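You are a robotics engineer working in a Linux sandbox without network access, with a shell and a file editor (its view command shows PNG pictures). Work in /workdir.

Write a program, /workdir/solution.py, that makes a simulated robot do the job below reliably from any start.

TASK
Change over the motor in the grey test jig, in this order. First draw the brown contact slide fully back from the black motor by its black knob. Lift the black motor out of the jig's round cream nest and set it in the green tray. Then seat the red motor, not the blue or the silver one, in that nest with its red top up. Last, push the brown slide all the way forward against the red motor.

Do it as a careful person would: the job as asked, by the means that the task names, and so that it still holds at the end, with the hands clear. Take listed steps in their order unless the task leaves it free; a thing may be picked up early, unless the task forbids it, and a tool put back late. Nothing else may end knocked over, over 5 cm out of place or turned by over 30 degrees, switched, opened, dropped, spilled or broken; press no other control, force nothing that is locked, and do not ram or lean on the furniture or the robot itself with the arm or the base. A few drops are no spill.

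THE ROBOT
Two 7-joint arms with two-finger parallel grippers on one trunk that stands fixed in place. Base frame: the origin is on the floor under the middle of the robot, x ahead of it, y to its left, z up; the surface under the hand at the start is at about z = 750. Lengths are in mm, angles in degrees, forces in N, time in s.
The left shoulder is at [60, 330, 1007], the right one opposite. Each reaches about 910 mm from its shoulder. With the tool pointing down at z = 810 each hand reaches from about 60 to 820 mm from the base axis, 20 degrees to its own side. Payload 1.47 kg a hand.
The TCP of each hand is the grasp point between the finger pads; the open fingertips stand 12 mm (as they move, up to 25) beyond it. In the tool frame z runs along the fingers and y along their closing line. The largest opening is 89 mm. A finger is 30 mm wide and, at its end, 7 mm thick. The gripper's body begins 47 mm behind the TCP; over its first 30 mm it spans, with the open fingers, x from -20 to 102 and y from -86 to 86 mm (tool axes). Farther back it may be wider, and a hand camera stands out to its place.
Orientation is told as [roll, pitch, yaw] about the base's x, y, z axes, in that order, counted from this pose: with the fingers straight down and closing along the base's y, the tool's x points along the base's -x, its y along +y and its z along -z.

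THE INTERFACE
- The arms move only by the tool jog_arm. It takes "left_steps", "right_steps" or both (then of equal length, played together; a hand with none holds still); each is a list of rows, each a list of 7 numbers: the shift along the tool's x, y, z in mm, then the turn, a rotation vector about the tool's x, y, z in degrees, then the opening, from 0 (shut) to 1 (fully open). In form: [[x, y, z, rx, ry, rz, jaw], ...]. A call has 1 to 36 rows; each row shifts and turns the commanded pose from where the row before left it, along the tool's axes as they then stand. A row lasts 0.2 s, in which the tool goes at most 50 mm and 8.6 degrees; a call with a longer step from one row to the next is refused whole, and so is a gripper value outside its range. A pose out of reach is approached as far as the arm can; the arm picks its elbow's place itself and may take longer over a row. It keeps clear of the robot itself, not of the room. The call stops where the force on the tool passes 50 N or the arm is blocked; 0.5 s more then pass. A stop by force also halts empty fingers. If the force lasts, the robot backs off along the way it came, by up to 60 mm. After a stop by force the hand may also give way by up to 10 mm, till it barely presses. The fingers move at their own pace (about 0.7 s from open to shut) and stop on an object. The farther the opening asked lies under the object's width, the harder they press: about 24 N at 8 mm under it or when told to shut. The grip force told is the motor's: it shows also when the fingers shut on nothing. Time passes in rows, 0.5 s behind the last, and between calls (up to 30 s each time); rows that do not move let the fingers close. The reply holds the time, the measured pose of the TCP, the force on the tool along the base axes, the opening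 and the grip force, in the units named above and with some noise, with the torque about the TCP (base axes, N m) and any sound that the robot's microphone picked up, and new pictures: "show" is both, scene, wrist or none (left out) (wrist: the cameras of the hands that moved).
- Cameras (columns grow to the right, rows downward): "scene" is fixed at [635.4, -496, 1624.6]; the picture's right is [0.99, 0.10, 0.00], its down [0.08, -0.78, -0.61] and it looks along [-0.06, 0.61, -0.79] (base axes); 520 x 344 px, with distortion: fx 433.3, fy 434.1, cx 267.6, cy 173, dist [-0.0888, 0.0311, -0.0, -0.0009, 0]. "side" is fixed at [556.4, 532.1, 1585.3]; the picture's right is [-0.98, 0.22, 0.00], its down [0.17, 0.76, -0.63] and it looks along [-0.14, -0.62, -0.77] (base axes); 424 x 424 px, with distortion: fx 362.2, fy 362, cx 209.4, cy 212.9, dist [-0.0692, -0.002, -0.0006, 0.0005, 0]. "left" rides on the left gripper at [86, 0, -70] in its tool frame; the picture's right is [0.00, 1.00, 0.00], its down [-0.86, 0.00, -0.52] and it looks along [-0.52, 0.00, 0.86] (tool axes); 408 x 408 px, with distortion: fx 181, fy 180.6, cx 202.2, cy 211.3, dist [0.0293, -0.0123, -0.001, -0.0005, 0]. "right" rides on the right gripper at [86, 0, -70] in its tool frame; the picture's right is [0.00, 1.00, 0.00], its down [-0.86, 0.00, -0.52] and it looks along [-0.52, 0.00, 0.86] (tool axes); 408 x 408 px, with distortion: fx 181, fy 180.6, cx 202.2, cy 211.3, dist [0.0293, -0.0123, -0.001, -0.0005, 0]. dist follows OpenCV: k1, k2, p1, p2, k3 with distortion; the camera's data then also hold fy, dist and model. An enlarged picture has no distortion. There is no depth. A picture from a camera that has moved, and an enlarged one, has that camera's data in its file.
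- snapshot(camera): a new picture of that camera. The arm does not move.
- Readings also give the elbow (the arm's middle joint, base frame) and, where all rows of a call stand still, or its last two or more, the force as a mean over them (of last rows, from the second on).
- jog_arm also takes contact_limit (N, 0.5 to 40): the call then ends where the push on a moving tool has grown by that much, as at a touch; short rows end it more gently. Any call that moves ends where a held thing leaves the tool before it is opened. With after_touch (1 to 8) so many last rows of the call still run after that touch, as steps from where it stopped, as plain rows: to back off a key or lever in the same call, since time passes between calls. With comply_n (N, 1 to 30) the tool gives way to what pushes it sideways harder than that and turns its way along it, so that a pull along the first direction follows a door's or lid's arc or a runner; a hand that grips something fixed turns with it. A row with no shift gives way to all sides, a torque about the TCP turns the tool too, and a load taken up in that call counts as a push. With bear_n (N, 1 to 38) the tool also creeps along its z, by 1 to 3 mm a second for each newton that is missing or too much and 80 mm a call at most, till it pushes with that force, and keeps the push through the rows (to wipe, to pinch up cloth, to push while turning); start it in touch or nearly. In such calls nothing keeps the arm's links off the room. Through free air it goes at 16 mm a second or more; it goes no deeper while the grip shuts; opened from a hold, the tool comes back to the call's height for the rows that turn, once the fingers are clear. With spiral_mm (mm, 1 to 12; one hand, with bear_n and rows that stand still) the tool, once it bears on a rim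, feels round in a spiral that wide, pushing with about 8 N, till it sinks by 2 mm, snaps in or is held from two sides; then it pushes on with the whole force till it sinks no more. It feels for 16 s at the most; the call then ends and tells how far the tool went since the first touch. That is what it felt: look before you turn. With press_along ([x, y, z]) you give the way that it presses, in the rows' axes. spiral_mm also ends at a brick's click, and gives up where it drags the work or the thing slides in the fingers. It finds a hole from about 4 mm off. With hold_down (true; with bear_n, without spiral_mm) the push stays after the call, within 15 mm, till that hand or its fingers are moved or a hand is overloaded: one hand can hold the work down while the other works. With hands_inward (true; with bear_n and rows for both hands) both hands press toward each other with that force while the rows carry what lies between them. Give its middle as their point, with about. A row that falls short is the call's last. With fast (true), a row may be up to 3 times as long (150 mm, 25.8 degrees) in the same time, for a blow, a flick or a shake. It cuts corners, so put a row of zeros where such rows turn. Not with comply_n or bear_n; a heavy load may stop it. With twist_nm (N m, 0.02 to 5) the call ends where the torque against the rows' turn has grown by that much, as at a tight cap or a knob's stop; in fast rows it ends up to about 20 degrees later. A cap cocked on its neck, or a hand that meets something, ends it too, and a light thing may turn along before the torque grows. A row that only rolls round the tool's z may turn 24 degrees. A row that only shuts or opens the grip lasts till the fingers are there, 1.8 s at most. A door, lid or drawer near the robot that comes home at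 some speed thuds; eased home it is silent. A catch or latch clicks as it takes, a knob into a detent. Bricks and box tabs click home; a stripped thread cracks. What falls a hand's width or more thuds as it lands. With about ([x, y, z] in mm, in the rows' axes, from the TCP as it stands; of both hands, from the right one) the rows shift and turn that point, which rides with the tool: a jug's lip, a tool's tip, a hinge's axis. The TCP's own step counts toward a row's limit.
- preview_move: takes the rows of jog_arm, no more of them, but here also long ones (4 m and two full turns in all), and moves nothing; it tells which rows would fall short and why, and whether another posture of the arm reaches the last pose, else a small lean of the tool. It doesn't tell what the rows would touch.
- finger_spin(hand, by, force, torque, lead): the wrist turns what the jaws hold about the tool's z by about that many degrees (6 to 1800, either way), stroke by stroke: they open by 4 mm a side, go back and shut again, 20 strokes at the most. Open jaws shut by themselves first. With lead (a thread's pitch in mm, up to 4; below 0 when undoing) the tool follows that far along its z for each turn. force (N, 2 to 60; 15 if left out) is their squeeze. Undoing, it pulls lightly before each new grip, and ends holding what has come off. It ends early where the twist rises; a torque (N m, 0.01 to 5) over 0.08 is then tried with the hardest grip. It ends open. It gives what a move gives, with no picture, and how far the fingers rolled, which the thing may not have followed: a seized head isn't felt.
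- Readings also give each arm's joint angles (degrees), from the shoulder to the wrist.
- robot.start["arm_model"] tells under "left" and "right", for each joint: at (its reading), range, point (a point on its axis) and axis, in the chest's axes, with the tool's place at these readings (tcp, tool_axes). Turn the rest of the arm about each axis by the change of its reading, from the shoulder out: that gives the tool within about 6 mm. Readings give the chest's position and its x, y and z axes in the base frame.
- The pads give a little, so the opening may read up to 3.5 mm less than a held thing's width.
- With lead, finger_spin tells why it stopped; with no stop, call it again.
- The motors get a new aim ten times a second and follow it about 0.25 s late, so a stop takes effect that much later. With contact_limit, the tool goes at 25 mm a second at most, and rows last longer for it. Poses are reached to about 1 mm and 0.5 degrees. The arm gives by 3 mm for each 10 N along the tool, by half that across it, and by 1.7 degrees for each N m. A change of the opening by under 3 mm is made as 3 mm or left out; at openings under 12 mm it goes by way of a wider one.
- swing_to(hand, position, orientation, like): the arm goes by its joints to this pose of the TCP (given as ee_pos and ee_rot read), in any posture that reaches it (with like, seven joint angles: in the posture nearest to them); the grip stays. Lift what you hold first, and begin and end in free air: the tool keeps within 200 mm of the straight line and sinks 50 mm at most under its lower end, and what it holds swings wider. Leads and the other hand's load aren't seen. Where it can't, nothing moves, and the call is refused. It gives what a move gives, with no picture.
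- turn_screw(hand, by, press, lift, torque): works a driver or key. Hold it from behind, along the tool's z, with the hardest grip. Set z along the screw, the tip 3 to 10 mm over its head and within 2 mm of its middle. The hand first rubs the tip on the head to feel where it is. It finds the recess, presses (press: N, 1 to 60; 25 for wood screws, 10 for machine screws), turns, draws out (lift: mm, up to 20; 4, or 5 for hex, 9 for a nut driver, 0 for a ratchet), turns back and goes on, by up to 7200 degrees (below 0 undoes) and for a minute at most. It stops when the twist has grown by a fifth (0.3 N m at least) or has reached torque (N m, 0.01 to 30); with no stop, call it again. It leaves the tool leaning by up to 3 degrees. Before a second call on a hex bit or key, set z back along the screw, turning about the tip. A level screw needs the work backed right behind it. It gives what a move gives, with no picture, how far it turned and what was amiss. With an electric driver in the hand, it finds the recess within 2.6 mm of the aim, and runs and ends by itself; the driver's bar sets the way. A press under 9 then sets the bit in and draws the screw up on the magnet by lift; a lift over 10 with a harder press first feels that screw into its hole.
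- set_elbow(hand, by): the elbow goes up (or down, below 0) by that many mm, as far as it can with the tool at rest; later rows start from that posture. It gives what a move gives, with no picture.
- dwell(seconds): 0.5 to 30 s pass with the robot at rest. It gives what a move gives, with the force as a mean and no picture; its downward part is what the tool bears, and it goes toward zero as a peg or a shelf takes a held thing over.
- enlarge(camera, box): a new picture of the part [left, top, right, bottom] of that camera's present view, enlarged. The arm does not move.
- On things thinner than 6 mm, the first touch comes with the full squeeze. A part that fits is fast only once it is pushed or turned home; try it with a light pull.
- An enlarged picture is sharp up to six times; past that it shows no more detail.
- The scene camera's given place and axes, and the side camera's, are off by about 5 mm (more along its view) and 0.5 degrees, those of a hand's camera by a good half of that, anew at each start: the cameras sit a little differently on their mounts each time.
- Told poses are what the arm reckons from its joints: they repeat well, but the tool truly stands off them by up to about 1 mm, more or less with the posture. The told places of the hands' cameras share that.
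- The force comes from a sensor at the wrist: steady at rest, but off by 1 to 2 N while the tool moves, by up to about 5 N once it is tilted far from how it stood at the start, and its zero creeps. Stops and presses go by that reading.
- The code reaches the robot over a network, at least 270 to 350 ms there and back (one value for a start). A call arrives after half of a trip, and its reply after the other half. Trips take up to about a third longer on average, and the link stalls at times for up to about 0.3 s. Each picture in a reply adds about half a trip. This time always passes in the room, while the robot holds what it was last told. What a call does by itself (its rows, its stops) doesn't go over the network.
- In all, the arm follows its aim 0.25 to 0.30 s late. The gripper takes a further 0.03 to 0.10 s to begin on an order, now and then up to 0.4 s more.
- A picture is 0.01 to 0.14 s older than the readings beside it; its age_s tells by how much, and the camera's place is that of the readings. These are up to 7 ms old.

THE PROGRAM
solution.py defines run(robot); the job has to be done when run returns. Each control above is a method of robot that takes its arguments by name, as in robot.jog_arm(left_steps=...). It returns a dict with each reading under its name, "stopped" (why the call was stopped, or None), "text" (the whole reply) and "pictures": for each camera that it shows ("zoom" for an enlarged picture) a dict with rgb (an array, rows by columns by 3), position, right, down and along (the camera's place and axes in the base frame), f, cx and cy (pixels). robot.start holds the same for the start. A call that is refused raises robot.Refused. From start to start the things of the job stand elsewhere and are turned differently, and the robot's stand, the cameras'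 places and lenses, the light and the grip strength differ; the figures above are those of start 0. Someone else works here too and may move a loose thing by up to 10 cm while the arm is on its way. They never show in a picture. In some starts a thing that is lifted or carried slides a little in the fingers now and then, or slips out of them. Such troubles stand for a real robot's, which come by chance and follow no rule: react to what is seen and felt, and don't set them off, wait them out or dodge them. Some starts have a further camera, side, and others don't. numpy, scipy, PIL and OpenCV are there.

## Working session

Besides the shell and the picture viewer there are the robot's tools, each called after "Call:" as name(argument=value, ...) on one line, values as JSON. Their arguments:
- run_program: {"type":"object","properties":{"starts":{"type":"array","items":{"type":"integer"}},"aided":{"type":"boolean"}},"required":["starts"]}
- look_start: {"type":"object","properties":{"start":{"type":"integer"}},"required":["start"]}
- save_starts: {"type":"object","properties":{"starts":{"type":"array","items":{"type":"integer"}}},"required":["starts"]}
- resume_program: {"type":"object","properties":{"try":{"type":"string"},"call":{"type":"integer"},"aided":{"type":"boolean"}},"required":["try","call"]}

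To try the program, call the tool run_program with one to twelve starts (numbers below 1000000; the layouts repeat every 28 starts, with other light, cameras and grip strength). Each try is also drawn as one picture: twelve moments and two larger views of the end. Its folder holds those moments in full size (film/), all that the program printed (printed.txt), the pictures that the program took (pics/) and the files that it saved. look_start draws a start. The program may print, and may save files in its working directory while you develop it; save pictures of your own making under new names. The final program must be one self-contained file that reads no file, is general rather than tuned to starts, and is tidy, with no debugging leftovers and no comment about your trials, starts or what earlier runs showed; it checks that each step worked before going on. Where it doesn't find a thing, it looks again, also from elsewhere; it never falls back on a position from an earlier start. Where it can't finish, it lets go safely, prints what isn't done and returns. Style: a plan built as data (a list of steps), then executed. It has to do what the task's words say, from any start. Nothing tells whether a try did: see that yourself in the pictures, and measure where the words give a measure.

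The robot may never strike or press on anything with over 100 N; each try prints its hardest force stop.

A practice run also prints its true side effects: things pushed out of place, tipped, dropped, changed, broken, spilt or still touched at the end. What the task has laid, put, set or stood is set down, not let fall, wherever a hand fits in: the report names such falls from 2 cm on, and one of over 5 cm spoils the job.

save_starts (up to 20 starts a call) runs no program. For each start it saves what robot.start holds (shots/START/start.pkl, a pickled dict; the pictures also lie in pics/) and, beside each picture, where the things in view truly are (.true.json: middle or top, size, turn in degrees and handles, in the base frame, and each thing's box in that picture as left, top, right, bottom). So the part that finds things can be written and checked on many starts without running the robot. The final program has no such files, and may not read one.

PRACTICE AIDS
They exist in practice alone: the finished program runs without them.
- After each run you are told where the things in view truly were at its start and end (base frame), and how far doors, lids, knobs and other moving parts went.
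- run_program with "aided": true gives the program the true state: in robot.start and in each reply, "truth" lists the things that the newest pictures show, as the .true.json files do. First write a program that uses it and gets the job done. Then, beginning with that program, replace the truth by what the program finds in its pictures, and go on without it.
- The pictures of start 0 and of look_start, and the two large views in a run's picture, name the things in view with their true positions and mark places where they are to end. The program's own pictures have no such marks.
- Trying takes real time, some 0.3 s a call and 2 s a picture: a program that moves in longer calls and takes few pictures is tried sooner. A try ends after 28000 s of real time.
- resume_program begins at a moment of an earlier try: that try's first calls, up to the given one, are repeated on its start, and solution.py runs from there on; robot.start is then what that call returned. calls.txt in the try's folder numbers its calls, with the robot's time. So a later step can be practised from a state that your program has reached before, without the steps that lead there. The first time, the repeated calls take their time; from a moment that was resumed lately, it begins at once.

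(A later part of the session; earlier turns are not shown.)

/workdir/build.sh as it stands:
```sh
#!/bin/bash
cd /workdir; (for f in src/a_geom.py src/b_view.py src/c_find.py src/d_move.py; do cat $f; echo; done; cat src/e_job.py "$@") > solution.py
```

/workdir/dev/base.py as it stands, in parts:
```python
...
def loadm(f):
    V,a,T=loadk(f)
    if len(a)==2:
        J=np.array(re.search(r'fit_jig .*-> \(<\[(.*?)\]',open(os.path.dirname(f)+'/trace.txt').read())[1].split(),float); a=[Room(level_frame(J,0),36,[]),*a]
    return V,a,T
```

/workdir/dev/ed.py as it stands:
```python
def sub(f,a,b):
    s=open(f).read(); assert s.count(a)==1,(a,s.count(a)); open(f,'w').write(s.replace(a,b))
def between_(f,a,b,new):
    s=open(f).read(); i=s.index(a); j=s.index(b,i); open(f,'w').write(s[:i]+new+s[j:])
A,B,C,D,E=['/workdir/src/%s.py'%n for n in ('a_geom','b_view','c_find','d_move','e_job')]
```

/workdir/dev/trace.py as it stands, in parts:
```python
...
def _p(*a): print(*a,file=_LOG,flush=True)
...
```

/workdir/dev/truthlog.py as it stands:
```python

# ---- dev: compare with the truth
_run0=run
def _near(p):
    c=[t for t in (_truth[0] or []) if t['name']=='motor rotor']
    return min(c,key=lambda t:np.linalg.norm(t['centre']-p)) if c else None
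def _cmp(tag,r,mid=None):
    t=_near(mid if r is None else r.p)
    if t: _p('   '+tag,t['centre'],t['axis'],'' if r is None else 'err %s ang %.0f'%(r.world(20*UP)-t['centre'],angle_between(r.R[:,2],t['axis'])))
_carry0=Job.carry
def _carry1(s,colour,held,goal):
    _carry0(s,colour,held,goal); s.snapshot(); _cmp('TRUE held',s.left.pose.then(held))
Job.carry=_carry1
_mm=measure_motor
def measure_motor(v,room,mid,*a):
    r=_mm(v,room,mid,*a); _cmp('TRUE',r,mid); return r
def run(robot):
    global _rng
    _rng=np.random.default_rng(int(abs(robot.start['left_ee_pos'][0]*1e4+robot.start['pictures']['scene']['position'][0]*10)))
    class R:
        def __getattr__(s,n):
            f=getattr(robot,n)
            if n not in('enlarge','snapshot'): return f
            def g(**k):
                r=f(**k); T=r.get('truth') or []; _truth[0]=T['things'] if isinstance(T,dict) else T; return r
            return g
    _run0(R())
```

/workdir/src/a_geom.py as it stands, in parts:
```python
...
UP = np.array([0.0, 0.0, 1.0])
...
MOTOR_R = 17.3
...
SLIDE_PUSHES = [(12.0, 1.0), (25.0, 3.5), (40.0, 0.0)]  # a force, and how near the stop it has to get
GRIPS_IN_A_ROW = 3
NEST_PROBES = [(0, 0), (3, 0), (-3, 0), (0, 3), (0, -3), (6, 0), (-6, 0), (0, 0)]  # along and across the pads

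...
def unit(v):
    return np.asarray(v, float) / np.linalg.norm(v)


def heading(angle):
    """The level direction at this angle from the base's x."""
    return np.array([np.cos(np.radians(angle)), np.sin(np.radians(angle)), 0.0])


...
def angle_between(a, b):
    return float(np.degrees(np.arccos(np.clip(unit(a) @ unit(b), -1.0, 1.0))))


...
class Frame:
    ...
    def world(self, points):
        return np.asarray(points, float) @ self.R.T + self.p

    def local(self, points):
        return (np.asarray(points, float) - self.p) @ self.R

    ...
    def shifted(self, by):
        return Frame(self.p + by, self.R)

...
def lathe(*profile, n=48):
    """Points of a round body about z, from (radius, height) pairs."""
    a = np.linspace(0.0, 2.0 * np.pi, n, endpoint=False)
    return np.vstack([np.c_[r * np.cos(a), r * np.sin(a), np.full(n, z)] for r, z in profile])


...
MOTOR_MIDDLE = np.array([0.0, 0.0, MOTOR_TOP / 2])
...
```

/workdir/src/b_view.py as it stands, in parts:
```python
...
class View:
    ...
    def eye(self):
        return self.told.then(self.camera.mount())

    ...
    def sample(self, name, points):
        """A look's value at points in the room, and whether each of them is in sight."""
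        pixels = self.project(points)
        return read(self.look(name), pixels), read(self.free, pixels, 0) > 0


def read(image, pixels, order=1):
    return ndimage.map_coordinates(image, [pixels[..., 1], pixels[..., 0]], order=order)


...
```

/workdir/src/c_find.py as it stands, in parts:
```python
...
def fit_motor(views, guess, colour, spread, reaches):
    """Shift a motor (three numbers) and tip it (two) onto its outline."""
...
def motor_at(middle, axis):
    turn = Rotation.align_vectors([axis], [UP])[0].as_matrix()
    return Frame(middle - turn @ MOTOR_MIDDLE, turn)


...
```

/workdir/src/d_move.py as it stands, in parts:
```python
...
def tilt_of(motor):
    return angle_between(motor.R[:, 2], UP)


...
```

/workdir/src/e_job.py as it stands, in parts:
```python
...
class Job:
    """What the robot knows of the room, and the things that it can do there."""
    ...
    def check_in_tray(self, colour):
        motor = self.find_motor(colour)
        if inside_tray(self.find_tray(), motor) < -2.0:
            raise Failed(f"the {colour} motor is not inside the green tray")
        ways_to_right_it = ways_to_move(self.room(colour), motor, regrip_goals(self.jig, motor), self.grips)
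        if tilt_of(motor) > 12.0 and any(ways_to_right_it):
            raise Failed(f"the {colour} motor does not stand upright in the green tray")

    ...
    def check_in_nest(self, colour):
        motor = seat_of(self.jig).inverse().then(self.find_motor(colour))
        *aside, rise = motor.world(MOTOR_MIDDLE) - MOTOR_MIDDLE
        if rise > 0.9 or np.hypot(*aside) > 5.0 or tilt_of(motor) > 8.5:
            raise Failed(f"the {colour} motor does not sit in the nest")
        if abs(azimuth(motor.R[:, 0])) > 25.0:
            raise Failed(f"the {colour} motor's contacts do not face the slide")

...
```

View /workdir/dev/m.png

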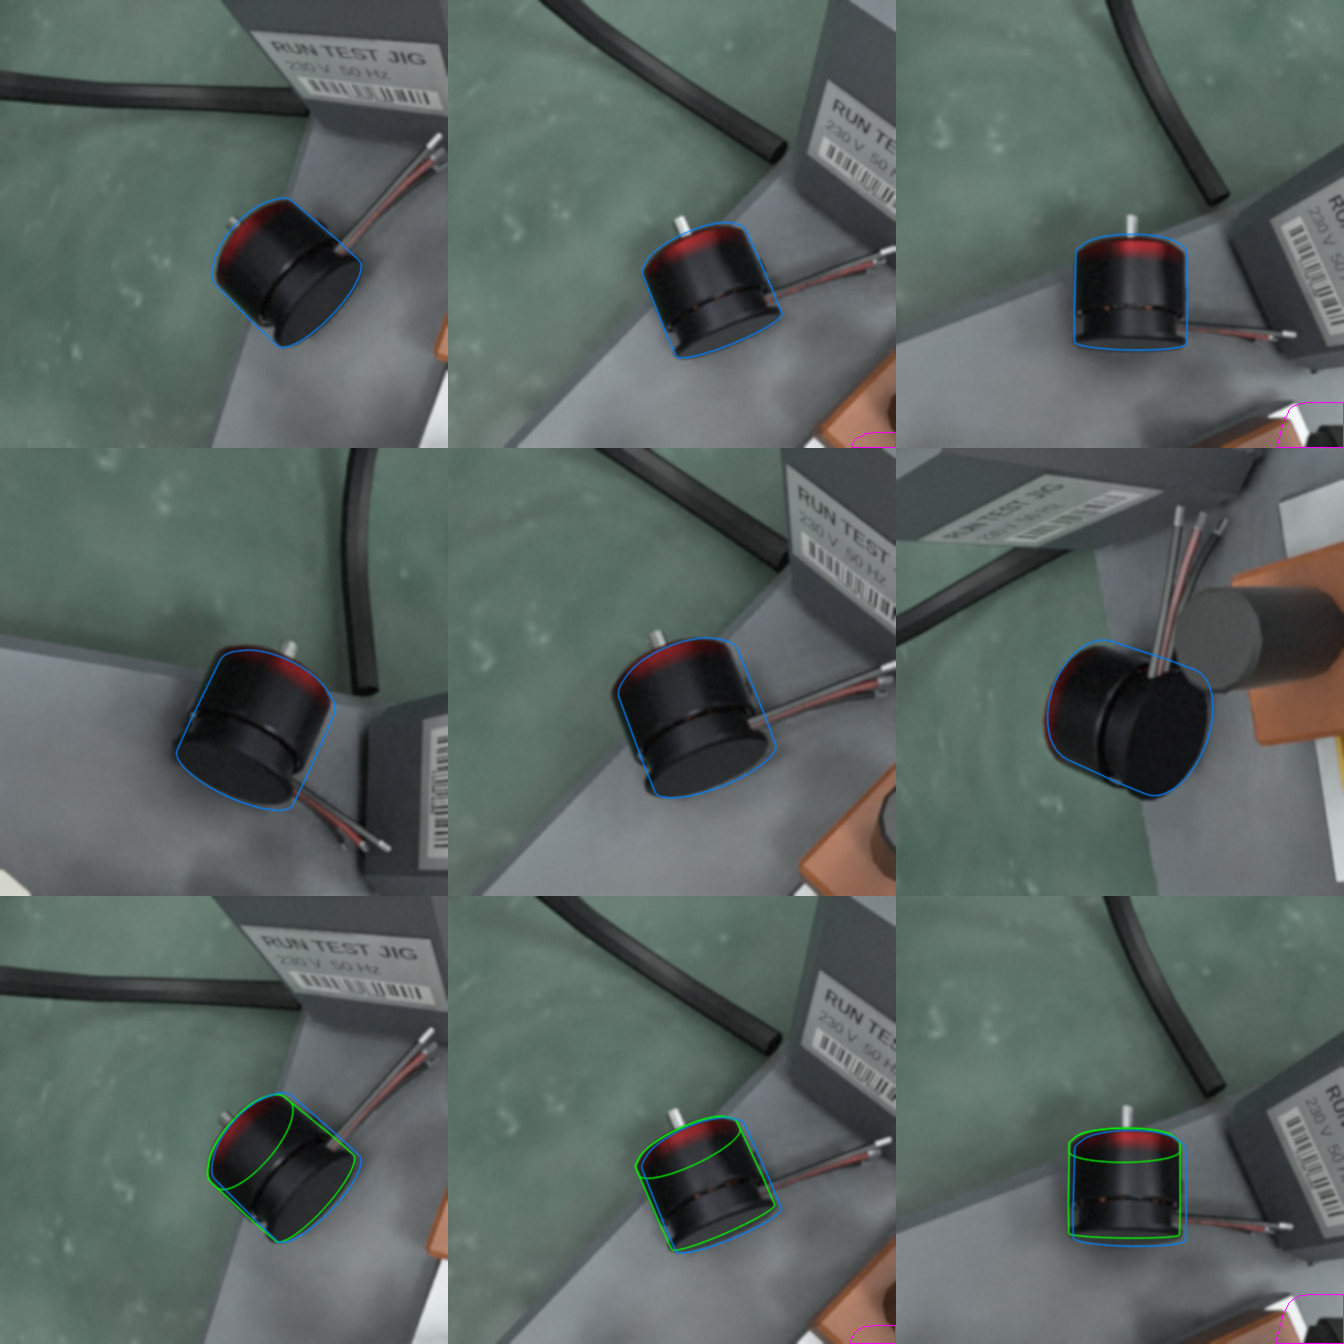

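```bash
cd /workdir && cat dev/ev.py; cat > dev/p21.py <<'EOF'
exec(open('/workdir/dev/base.py').read())
from multiprocessing import Pool
def stat(views,motor,look,end,prof,pc,cos):
    values=[]
    for view in views:
        vs=[]
        for r,z in prof:
            rim=lathe((r,end*(z-15)))+MOTOR_MIDDLE
            points,normals=motor.world(rim),(rim*[1,1,0]/MOTOR_R+end*UP)@motor.R.T
            v,seen=view.sample(look,points); vs.append(v)
        toward=view.eye.p-points
        values+=list(np.max(vs,0)[seen&((normals*toward).sum(1)>cos*np.linalg.norm(toward,axis=1))])
    return np.percentile(values,pc) if len(values)>12 else -1
def one(f):
    V,(room,mid,col),T=loadm(f)
    c=[t for t in T or [] if t['name']=='motor rotor']
    if not c: return
    t=min(c,key=lambda t:np.linalg.norm(t['centre']-mid)); ax=unit(t['axis']); tm=motor_at(t['centre']-5*ax,ax)
    if np.linalg.norm((t['centre']-mid)[:2])>40 or ax[2]>.9: return
    r,q=fit_motor(V,tm,'black',[3,3,3,10,10],(3,2,1.5))
    view=[round(angle_between(ax,v.eye.p-tm.p)) for v in V]
    return '%s %s %s q%.2f view %s | '%(f[5:8]+f[14:17],f[18:21],col,q,view)+' '.join('%.2f'%stat(V,r,'red',1,*a) for a in [([(16.3,28.5)],50,.5),([(16.3,28.5)],50,.2),([(17.3,27.3),(16.3,28.5)],50,.2),([(17.3,27.3),(16.3,28.5)],50,0)])
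with Pool(2) as p: R=p.map(one,sorted(glob.glob('runs/01[25]*/k*measure_motor*')))
for r in sorted(filter(None,R),key=lambda s:s.split()[2]): print(r)
EOF
OMP_NUM_THREADS=1 python dev/p21.py
```

```text
exec(open('/workdir/dev/base.py').read())
from multiprocessing import Pool
from collections import Counter
def one(f):
    V,(room,mid,col),T=loadm(f); t0=time.time(); m=measure_motor(V,room,mid,col); dt=time.time()-t0
    c=[t for t in T if t['name']=='motor rotor']
    def other(t):
        l=room.jig.local(t['centre'])[:2]
        return min(np.linalg.norm(l-p) for p in [(-43,222),(-41,159)]+[(-130,163)]*(col=='black'))<5 or (col=='red' and l[0]>150)
    c=[t for t in c if not other(t)]; name=f.split('/')[1][:3]+'*'+f.split('start')[1].split('_')[0].replace('/',':')
    t=min(c,key=lambda t:np.linalg.norm(t['centre']-mid)) if c else None
    d=np.linalg.norm((t['centre']-5*np.array(t['axis'])-mid)[:2]) if t else 999
    if m is None: return ('none-ok' if d>42 else 'MISS',name,'%.0f'%d,dt,0)
    q=fit_motor(V,m,col,[1,1,1,2,2],(1.5,))[1]+.4*find_leads(V,m)[1]
    if t is None: return ('FALSE',name,'%.2f'%q,dt,q)
    e=np.linalg.norm(m.world(20*UP)-t['centre']); a=angle_between(m.R[:,2],t['axis'])
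    return ('ok' if e<3 and a<8 else 'WRONG',name,'d%.0f e%.1f a%.0f q%.2f'%(d,e,a,q),dt,q)
if __name__=='__main__':
    F=sorted(sum((glob.glob('runs/%s/k*measure_motor*'%a) for a in sys.argv[1:]),[]))
    with Pool(2) as p: R=p.map(one,F)
    print(Counter(r[0] for r in R),'max time %.1f'%max(r[3] for r in R),'lowest ok',np.sort([100*r[4] for r in R if r[0]=='ok'])[:8])
    for r in R:
        if r[0].isupper(): print(*r[:3])
012202 k06 black q0.86 view [105, 93, 95] | 0.00 0.00 0.00 0.00
012202 k10 black q0.88 view [76, 112, 89] | 0.00 0.00 0.00 0.00
012203 k06 black q0.91 view [108, 98, 110] | -1.00 0.00 0.00 0.00
012203 k08 black q0.91 view [99, 95, 105] | -1.00 0.00 0.00 0.00
012203 k10 black q0.93 view [83, 115, 85] | 0.00 0.00 0.00 0.00
012310 k12 black q0.94 view [105, 104, 108] | -1.00 0.00 0.00 0.00
012310 k14 black q0.85 view [92, 104, 64] | 0.00 0.00 0.00 0.00
012319 k08 black q0.73 view [82, 72, 66] | 0.00 0.00 0.00 0.00
012319 k10 black q0.77 view [99, 81, 71] | 0.00 0.00 0.00 0.00
012319 k10 black q0.72 view [82, 72, 66] | 0.00 0.00 0.00 0.00
012319 k11 black q0.73 view [82, 71, 66] | 0.00 0.00 0.00 0.00
012319 k11 black q0.73 view [84, 73, 68] | 0.00 0.00 0.00 0.00
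012319 k11 black q0.77 view [76, 82, 92] | 0.00 0.00 0.00 0.00
012319 k11 black q0.66 view [47, 74, 87] | 0.00 0.00 0.00 0.00
012319 k12 black q0.91 view [70, 98, 71] | 0.00 0.00 0.00 0.00
012319 k16 black q0.73 view [83, 72, 66] | 0.00 0.00 0.00 0.00
012319 k20 black q0.72 view [84, 73, 68] | 0.00 0.00 0.00 0.00
012319 k23 black q0.78 view [76, 82, 92] | 0.00 0.00 0.00 0.00
012319 k31 black q0.80 view [93, 82, 76] | 0.00 0.00 0.00 0.00
012319 k33 black q0.76 view [83, 72, 67] | 0.00 0.00 0.00 0.00
012319 k35 black q0.73 view [82, 72, 66] | 0.00 0.00 0.00 0.00
012319 k43 black q0.78 view [82, 72, 66] | 0.00 0.00 0.00 0.00
012319 k47 black q0.73 view [84, 73, 67] | 0.00 0.00 0.00 0.00
012319 k51 black q0.78 view [92, 82, 77] | 0.00 0.00 0.00 0.00
012319 k59 black q0.81 view [93, 82, 76] | 0.00 0.00 0.00 0.00
012319 k61 black q0.78 view [83, 72, 67] | 0.00 0.00 0.00 0.00
012319 k63 black q0.72 view [83, 72, 66] | 0.00 0.00 0.00 0.00
012319 k71 black q0.74 view [83, 72, 66] | 0.00 0.00 0.00 0.00
012319 k75 black q0.70 view [84, 73, 67] | 0.00 0.00 0.00 0.00
012319 k79 black q0.77 view [92, 81, 76] | 0.00 0.00 0.00 0.00
012319 k81 black q0.75 view [105, 80, 71] | 0.00 0.00 0.00 0.00
012319 k83 black q0.73 view [83, 71, 66] | 0.00 0.00 0.00 0.00
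012319 k91 black q0.75 view [82, 72, 66] | 0.00 0.00 0.00 0.00
012319 k95 black q0.72 view [84, 73, 68] | 0.00 0.00 0.00 0.00
012319 k98 black q0.78 view [76, 82, 92] | 0.00 0.00 0.00 0.00
015311 k08 black q0.88 view [76, 108, 78] | 0.00 0.00 0.00 0.00
015312 k06 black q0.75 view [71, 60, 83] | 0.00 0.00 0.00 0.00
015313 k06 black q0.89 view [41, 47, 67] | 0.00 0.00 0.00 0.00
015427 k08 black q0.91 view [122, 101, 123] | -1.00 0.00 0.00 0.00
015427 k10 black q0.91 view [69, 110, 98] | 0.00 0.00 0.00 0.00
012202 k15 red q0.85 view [59, 98, 119] | 0.89 0.77 1.00 0.98
012202 k17 red q0.94 view [63, 89, 124] | 1.00 1.00 1.00 1.00
012203 k16 red q0.73 view [89, 69, 29] | 1.00 1.00 1.00 1.00
012310 k20 red q0.76 view [62, 100, 120] | 0.81 0.79 1.00 0.99
012310 k22 red q0.80 view [52, 87, 110] | 0.89 0.91 1.00 0.90
012310 k23 red q0.80 view [53, 89, 112] | 0.88 0.87 1.00 0.90
012310 k28 red q0.82 view [116, 76, 62] | 0.94 0.72 0.89 0.91
012310 k30 red q0.64 view [80, 61, 20] | 1.00 0.96 0.99 0.94
012310 k31 red q0.64 view [71, 53, 15] | 1.00 0.93 0.94 0.90
012310 k33 red q0.63 view [71, 52, 12] | 1.00 0.94 0.97 0.92
012310 k37 red q0.66 view [71, 52, 12] | 0.99 0.93 0.94 0.92
012310 k41 red q0.68 view [71, 51, 11] | 1.00 0.97 0.97 0.94
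012310 k46 red q0.64 view [13, 53, 72] | 1.00 0.96 0.97 0.93
012310 k48 red q0.64 view [12, 52, 72] | 1.00 0.95 0.97 0.93
012310 k55 red q0.62 view [72, 52, 12] | 1.00 0.95 0.97 0.91
012310 k57 red q0.61 view [71, 51, 12] | 1.00 0.95 0.97 0.91
012310 k61 red q0.67 view [70, 51, 11] | 1.00 0.94 0.96 0.91
012310 k62 red q0.65 view [69, 51, 13] | 1.00 0.96 0.98 0.92
012310 k64 red q0.63 view [70, 52, 12] | 1.00 0.96 0.98 0.92
012310 k65 red q0.65 view [68, 50, 12] | 1.00 0.97 0.97 0.93
012310 k66 red q0.68 view [69, 50, 13] | 1.00 0.98 0.98 0.92
012310 k68 red q0.66 view [71, 52, 12] | 1.00 0.98 0.99 0.98
012310 k72 red q0.62 view [70, 51, 12] | 1.00 0.96 0.98 0.92
012310 k76 red q0.68 view [70, 51, 12] | 0.99 0.93 0.94 0.92
012319 k12 red q0.72 view [76, 64, 22] | 1.00 0.96 0.96 0.86
015310 k18 red q0.81 view [114, 97, 64] | 0.87 0.87 1.00 0.92
015312 k13 red q0.82 view [89, 109, 116] | -1.00 1.00 1.00 1.00
015312 k14 red q0.89 view [71, 99, 70] | 1.00 1.00 1.00 1.00
015313 k14 red q0.64 view [63, 38, 6] | 1.00 1.00 1.00 1.00
015313 k15 red q0.72 view [64, 41, 7] | 1.00 1.00 1.00 1.00
015328 k18 red q0.86 view [57, 96, 88] | 1.00 1.00 1.00 1.00
015427 k18 red q0.92 view [108, 100, 98] | -1.00 0.99 1.00 0.90
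015427 k26 red q0.93 view [109, 107, 124] | -1.00 0.97 1.00 0.98
015427 k30 red q0.92 view [125, 99, 114] | -1.00 0.82 0.99 0.87
015427 k38 red q0.92 view [107, 106, 118] | -1.00 1.00 1.00 1.00
015427 k43 red q0.91 view [108, 100, 98] | -1.00 0.99 1.00 0.90
015427 k44 red q0.91 view [82, 114, 83] | 1.00 0.99 1.00 1.00
```

```bash
cd /workdir && cat > /tmp/e4.py <<'EOF'
exec(open('dev/ed.py').read())
between_(C,"        values = []\n        for view in views:\n            value, seen = view.sample(look, points)","        if len(values) > 12:",'''        square_on = 0.5 if look == "silver" else 0.1  # seen aslant, a grey background would pass for silver
        values = []
        for view in views:
            value, seen = view.sample(look, points)
            toward = view.eye.p - points
            values += list(value[seen & ((normals * toward).sum(1) > square_on * np.linalg.norm(toward, axis=1))])
''')
EOF
python /tmp/e4.py; grep -n -A14 "PRACTICE DROP tilt red" runs/015_start311/trace.txt | cut -c1-200; echo; grep -n -A8 "^k08" runs/015_start310/trace.txt | cut -c1-220;  grep -n -B3 "^k08" runs/015_start310/trace.txt | cut -c1-220
```

```text
137:PRACTICE DROP tilt red [-25.8  66.2  16.9]
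138-grip (.. 70.00) -> None at <[565.1  52.5 831.6] z>-146/120.8 x>-40> gap 69.7 F [-1.0, 0.2, 0.9] t 283.2
139-grip (.. 20.00) -> None at <[565.6  52.3 871.2] z>-146/120.7 x>-40> gap 19.9 F [-1.0, 0.1, 0.6] t 286.2
140-grip (.. 55.00) -> None at <[565.6  52.3 871.2] z>-146/120.7 x>-40> gap 55.2 F [-1.0, 0.0, 0.7] t 287.6
141-grip (.. 55.00) -> None at <[574.8  59.7 878.3] z>-146/120.8 x>-40> gap 55.2 F [-0.9, 0.1, 0.7] t 290.0
142-grip (.. 88.90) -> None at <[535.5  51.3 875. ] z>-31/166.6 x>60> gap 88.8 F [0.3, 0.7, 0.1] t 296.6
143-grip (.. 88.90) -> None at <[535.5  51.3 875. ] z>-31/166.6 x>60> gap 88.8 F [0.3, 0.7, 0.1] t 296.6
144-grip (.. 88.90) -> None at <[534.9  52.3 874.7] z>-30/166.3 x>-30> gap 88.8 F [0.4, 0.5, 0.1] t 301.7
145-grip (.. 88.90) -> None at <[534.9  52.3 874.7] z>-30/166.3 x>-30> gap 88.8 F [0.4, 0.5, 0.1] t 301.7
146-grip (.. 88.90) -> None at <[534.8  52.7 874.4] z>-31/166.2 x>-120> gap 88.8 F [0.5, 0.5, 0.2] t 306.8
147-k14 measure_motor
148-measure_motor (.. .. [550.3  43.1 801.8] red) -> <[514.2  16.5 784.6] z>80/3.5 x>-146> 
149-   TRUE [515.0, 18.0, 805.0] [0.0, 0.0, 1.0] err [-0.5 -0.3 -0.4] ang 3
150-can_reach (.. <[514.4  17.4 869.6] z>-92/180.0 x>-18> <[514.4  17.4 819.6] z>-92/180.0 x>-18> <[565.2 -30.4 861.5] z>0/180.0 x>-53> <[565.2 -30.4 826.5] z>0/180.0 x>-53> <[565.2 -30.4 881.5] z>0/1
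151-choose_way (.. red <[514.4  17.4 784.6] z>88/0.0 x>-146> .. ..) -> (<[ 0.  0. 35.] z>0/180.0 x>128> 49.60 <[565.2 -30.4 796.5] z>0/0.0 x>180>) 

68:k08 measure_motor
69-measure_motor (.. .. [629.7 -76.1 804.7] black) -> <[633.8 -79.3 784.6] z>21/0.5 x>-78> 
70-   TRUE [634.0, -79.0, 805.0] [0.0, 0.0, 1.0] err [-0.  -0.2 -0.4] ang 0
71-can_reach (.. <[604.2 -53.8 859.9] z>-41/140.0 x>-40> <[628.6 -74.7 821.6] z>-41/140.0 x>-40> <[784. -45. 821.] z>-21/140.0 x>-21> <[784. -45. 786.] z>-21/140.0 x>-21> <[753.9 -33.7 829.3] z>-21/140.0 x>-21>) -> True 
72-choose_way (.. black <[633.9 -79.2 784.6] z>21/0.0 x>-78> .. ..) -> (<[-5.6 -4.3 37. ] z>38/140.0 x>38> 49.60 <[790.6 -47.5 754. ] z>0/0.0 x>-58>) 
73-> pick_up (.. black <[633.9 -79.2 784.6] z>21/0.0 x>-78> <[-5.6 -4.3 37. ] z>38/140.0 x>38> 49.60)
74-grip (.. 49.60) -> None at <[577.   -8.5 882.3] z>-36/139.9 x>-126> gap 50.0 F [-0.4, -0.5, -0.3] t 149.9
75-grip (.. 49.60) -> None at <[605.1 -53.5 859.6] z>-41/140.1 x>-40> gap 50.0 F [-0.4, -0.8, -0.3] t 154.2
76-pick_up raised Failed('the black motor is no longer where it was')
65-grip (.. 88.90) -> None at <[577.5  -9.1 881. ] z>-35/140.0 x>-35> gap 88.8 F [-0.3, -0.6, -0.5] t 139.4
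66-grip (.. 88.90) -> None at <[577.5  -9.1 881. ] z>-35/140.0 x>-35> gap 88.8 F [-0.3, -0.6, -0.5] t 139.4
67-grip (.. 88.90) -> None at <[577.   -8.5 882.3] z>-36/139.9 x>-126> gap 88.8 F [-0.3, -0.4, -0.4] t 144.3
68:k08 measure_motor
```

```bash
cd /workdir && OMP_NUM_THREADS=1 timeout 570 python dev/ev.py '015*'
```

```text
Counter({'ok': 56, 'none-ok': 19}) max time 2.7 lowest ok [ 87.5  94.4  94.7  96.9 100.8 102.8 103.7 105.5]
```

```bash
cd /workdir && grep -n -B4 -A4 "raised" runs/015_start311/trace.txt | cut -c1-220; grep -c . runs/015_start311/calls.txt; cat runs/015_start311/printed.txt
```

```text
190
Done: find the jig
Done: draw the slide back
  practice drop edge
Done: set the black motor in the green tray
  practice drop tilt
  the left hand did not get where it was sent
  practice drop edge
Done: seat the red motor in the nest
Done: push the slide forward
Done: take the hands clear
```

```bash
cd /workdir && sed -n 139,142p runs/015_start311/trace.txt | cut -c1-200; python dev/tr.py 015_start312 015_start328 | cut -c1-170 | grep -v "^k0[46] M  <"
```

```text
grip (.. 20.00) -> None at <[565.6  52.3 871.2] z>-146/120.7 x>-40> gap 19.9 F [-1.0, 0.1, 0.6] t 286.2
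grip (.. 55.00) -> None at <[565.6  52.3 871.2] z>-146/120.7 x>-40> gap 55.2 F [-1.0, 0.0, 0.7] t 287.6
grip (.. 55.00) -> None at <[574.8  59.7 878.3] z>-146/120.8 x>-40> gap 55.2 F [-0.9, 0.1, 0.7] t 290.0
grip (.. 88.90) -> None at <[535.5  51.3 875. ] z>-31/166.6 x>60> gap 88.8 F [0.3, 0.7, 0.1] t 296.6
== 015_start312
  way(0 refused)  (<[5 -4 37] z>142/140 x>142> 49 <[881 92 754] z>0/0 x>-159>) feel 0.51 gap 34
  PRACTICE DROP edge black [95 -1 10] gap 19
  way(0 refused)  (<[15 -6 31] z>158/125 x>158> 49 <[884 96 754] z>0/0 x>-173>) feel 0.76 gap 34 feel 10.35
k08 M  <[885 96 754] z>-155/0 x>-174>
k11 M  <[485 132 754] z>137/0 x>176>
  way(0 refused)  (<[0 0 35] z>0/180 x>150> 49 <[615 -29 796] z>0/0 x>-180>) feel 1.08 gap 34
  PRACTICE DROP edge red [-15 88 -2] gap 19
k12 M  <[604 60 785] z>-100/0 x>-164>
  way(0 refused)  (<[0 0 35] z>0/180 x>142> 49 <[615 -29 796] z>0/0 x>-180>) feel 1.10 gap 34
  PRACTICE DROP edge red [15 90 -1] gap 20
k13 M  <[623 73 764] z>86/79 x>174> TRUE [625, 92, 767] [0.06, 1, -0.01] err [0.3 1.1 1.2] ang 11
  way(0 refused)  (<[-3 13 26] z>-75/90 x>105> 49 <[539 -28 802] z>143/90 x>-127>) feel 2.99 gap 34 TRUE held [524, -17, 817] [-0.79, 0.59, -0.18] err [-1.2 0.7 -0.] ang 
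k14 M  <[541 -31 801] z>144/87 x>-126>
  way(1 refused)  (<[-3 14 34] z>-75/145 x>105> 49 <[527 -19 784] z>0/0 x>-75>) feel 0.43 gap 34 feel 11.29
k15 M  <[528 -20 785] z>-154/1 x>-72>
  way(0 refused)  (<[0 0 35] z>0/180 x>90> 49 <[615 -29 796] z>0/0 x>-180>) feel 1.37 gap 34 feel 10.54
k16 M  <[617 -31 796] z>146/5 x>-180>
== 015_start328
  way(0 refused)  (<[6 -3 37] z>150/140 x>150> 49 <[831 -36 754] z>0/0 x>-175>) feel 0.62 gap 34
  PRACTICE DROP edge black [93 -11 10] gap 20
k06 M  None TRUE [779, -30, 775] [-0.01, -0.07, 1]
k08 M  <[779 -30 754] z>-175/1 x>80>
  way(0 refused)  (<[0 6 37] z>-98/140 x>-97> 49 <[827 -40 754] z>0/0 x>66>) feel 1.77 gap 34
  PRACTICE DROP any black [139 -10 -21] gap 20
k10 M  <[758 -26 754] z>-83/4 x>105>
  way(0 refused)  (<[4 4 37] z>-135/140 x>-135> 49 <[827 -40 754] z>0/0 x>110>) feel 1.33 gap 35 feel 10.64
k12 M  <[828 -43 753] z>94/2 x>110>
k15 M  <[484 132 753] z>-148/0 x>175>
  way(0 refused)  (<[0 0 35] z>0/180 x>150> 49 <[615 -30 796] z>0/0 x>180>) feel 1.19 gap 34
  PRACTICE DROP edge red [-91 93 -2] gap 20
k16 M  <[524 53 785] z>-161/1 x>152>
  way(0 refused)  (<[0 0 35] z>0/180 x>165> 49 <[615 -30 796] z>0/0 x>180>) feel 0.93 gap 34
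  PRACTICE DROP edge red [-12 86 -1] gap 20
k17 M  <[617 80 765] z>74/84 x>165>
  way(0 refused)  (<[0 18 21] z>-90/70 x>90> 49 <[533 -33 801] z>113/90 x>-157>) feel 0.76 gap 34 TRUE held [527, -16, 814] [-0.44, 0.9, -0.07] err [-1.8 0.7 -2.6] ang 5 
k18 M  <[534 -34 801] z>110/88 x>-160>
  way(0 refused)  (<[3 14 38] z>-105/145 x>75> 49 <[615 -30 796] z>0/0 x>170>) feel 0.16 gap 34 feel 12.36
k19 M  <[617 -32 796] z>133/5 x>171>
```

```bash
cd /workdir && grep -H "no longer" runs/*/printed.txt; python - <<'EOF'
exec(open('/workdir/dev/ed.py').read())
sub(E,"if rise > 0.9 or np.hypot(*aside) > 5.0 or tilt_of(motor) > 8.5:","if rise > 0.9 or np.hypot(*aside) > 5.0 or tilt_of(motor) > UPRIGHT:")
sub(E,"if tilt_of(motor) > 12.0 and any","if tilt_of(motor) > UPRIGHT and any")
sub(A,"GRIPS_IN_A_ROW = 3\n","UPRIGHT = 12.0\nGRIPS_IN_A_ROW = 3\n")
EOF
cat > dev/h4.py <<'EOF'

# ---- practice harness: the first measurement of the tray and of the red motor is stale (as if they were moved afterwards)
_once={'tray':1,'red':1}
_ft,_fm=Job.find_tray,Job.find_motor
def _find_tray(s):
    t=_ft(s)
    if _once['tray']:
        _once['tray']=0
        for _ in range(999):
            q=t.shifted(heading(_rng.uniform(0,360))*_rng.uniform(80,100)); l=s.jig.local(q.p)
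            if 215<l[0]<300 and -30<l[1]<160: break
        s.tray=t=q; _p('PRACTICE stale tray',q.p)
    return t
def _find_motor(s,c):
    m=_fm(s,c)
    if c=='red' and _once['red']:
        _once['red']=0; m=m.shifted(heading(_rng.uniform(80,100))*_rng.choice([8,25,60,90])); s.motors[c]=m.world(MOTOR_MIDDLE); _p('PRACTICE stale red',m.p)
    return m
Job.find_tray,Job.find_motor=_find_tray,_find_motor
EOF
./build.sh dev/trace.py dev/truthlog.py dev/h4.py
```

```text
runs/012_start310/printed.txt:  the red motor is no longer where it was
runs/012_start310/printed.txt:  the red motor is no longer where it was
runs/012_start310/printed.txt:  the red motor is no longer where it was
runs/012_start319/printed.txt:  the black motor is no longer where it was
runs/012_start319/printed.txt:  the black motor is no longer where it was
runs/015_start310/printed.txt:  the black motor is no longer where it was
```

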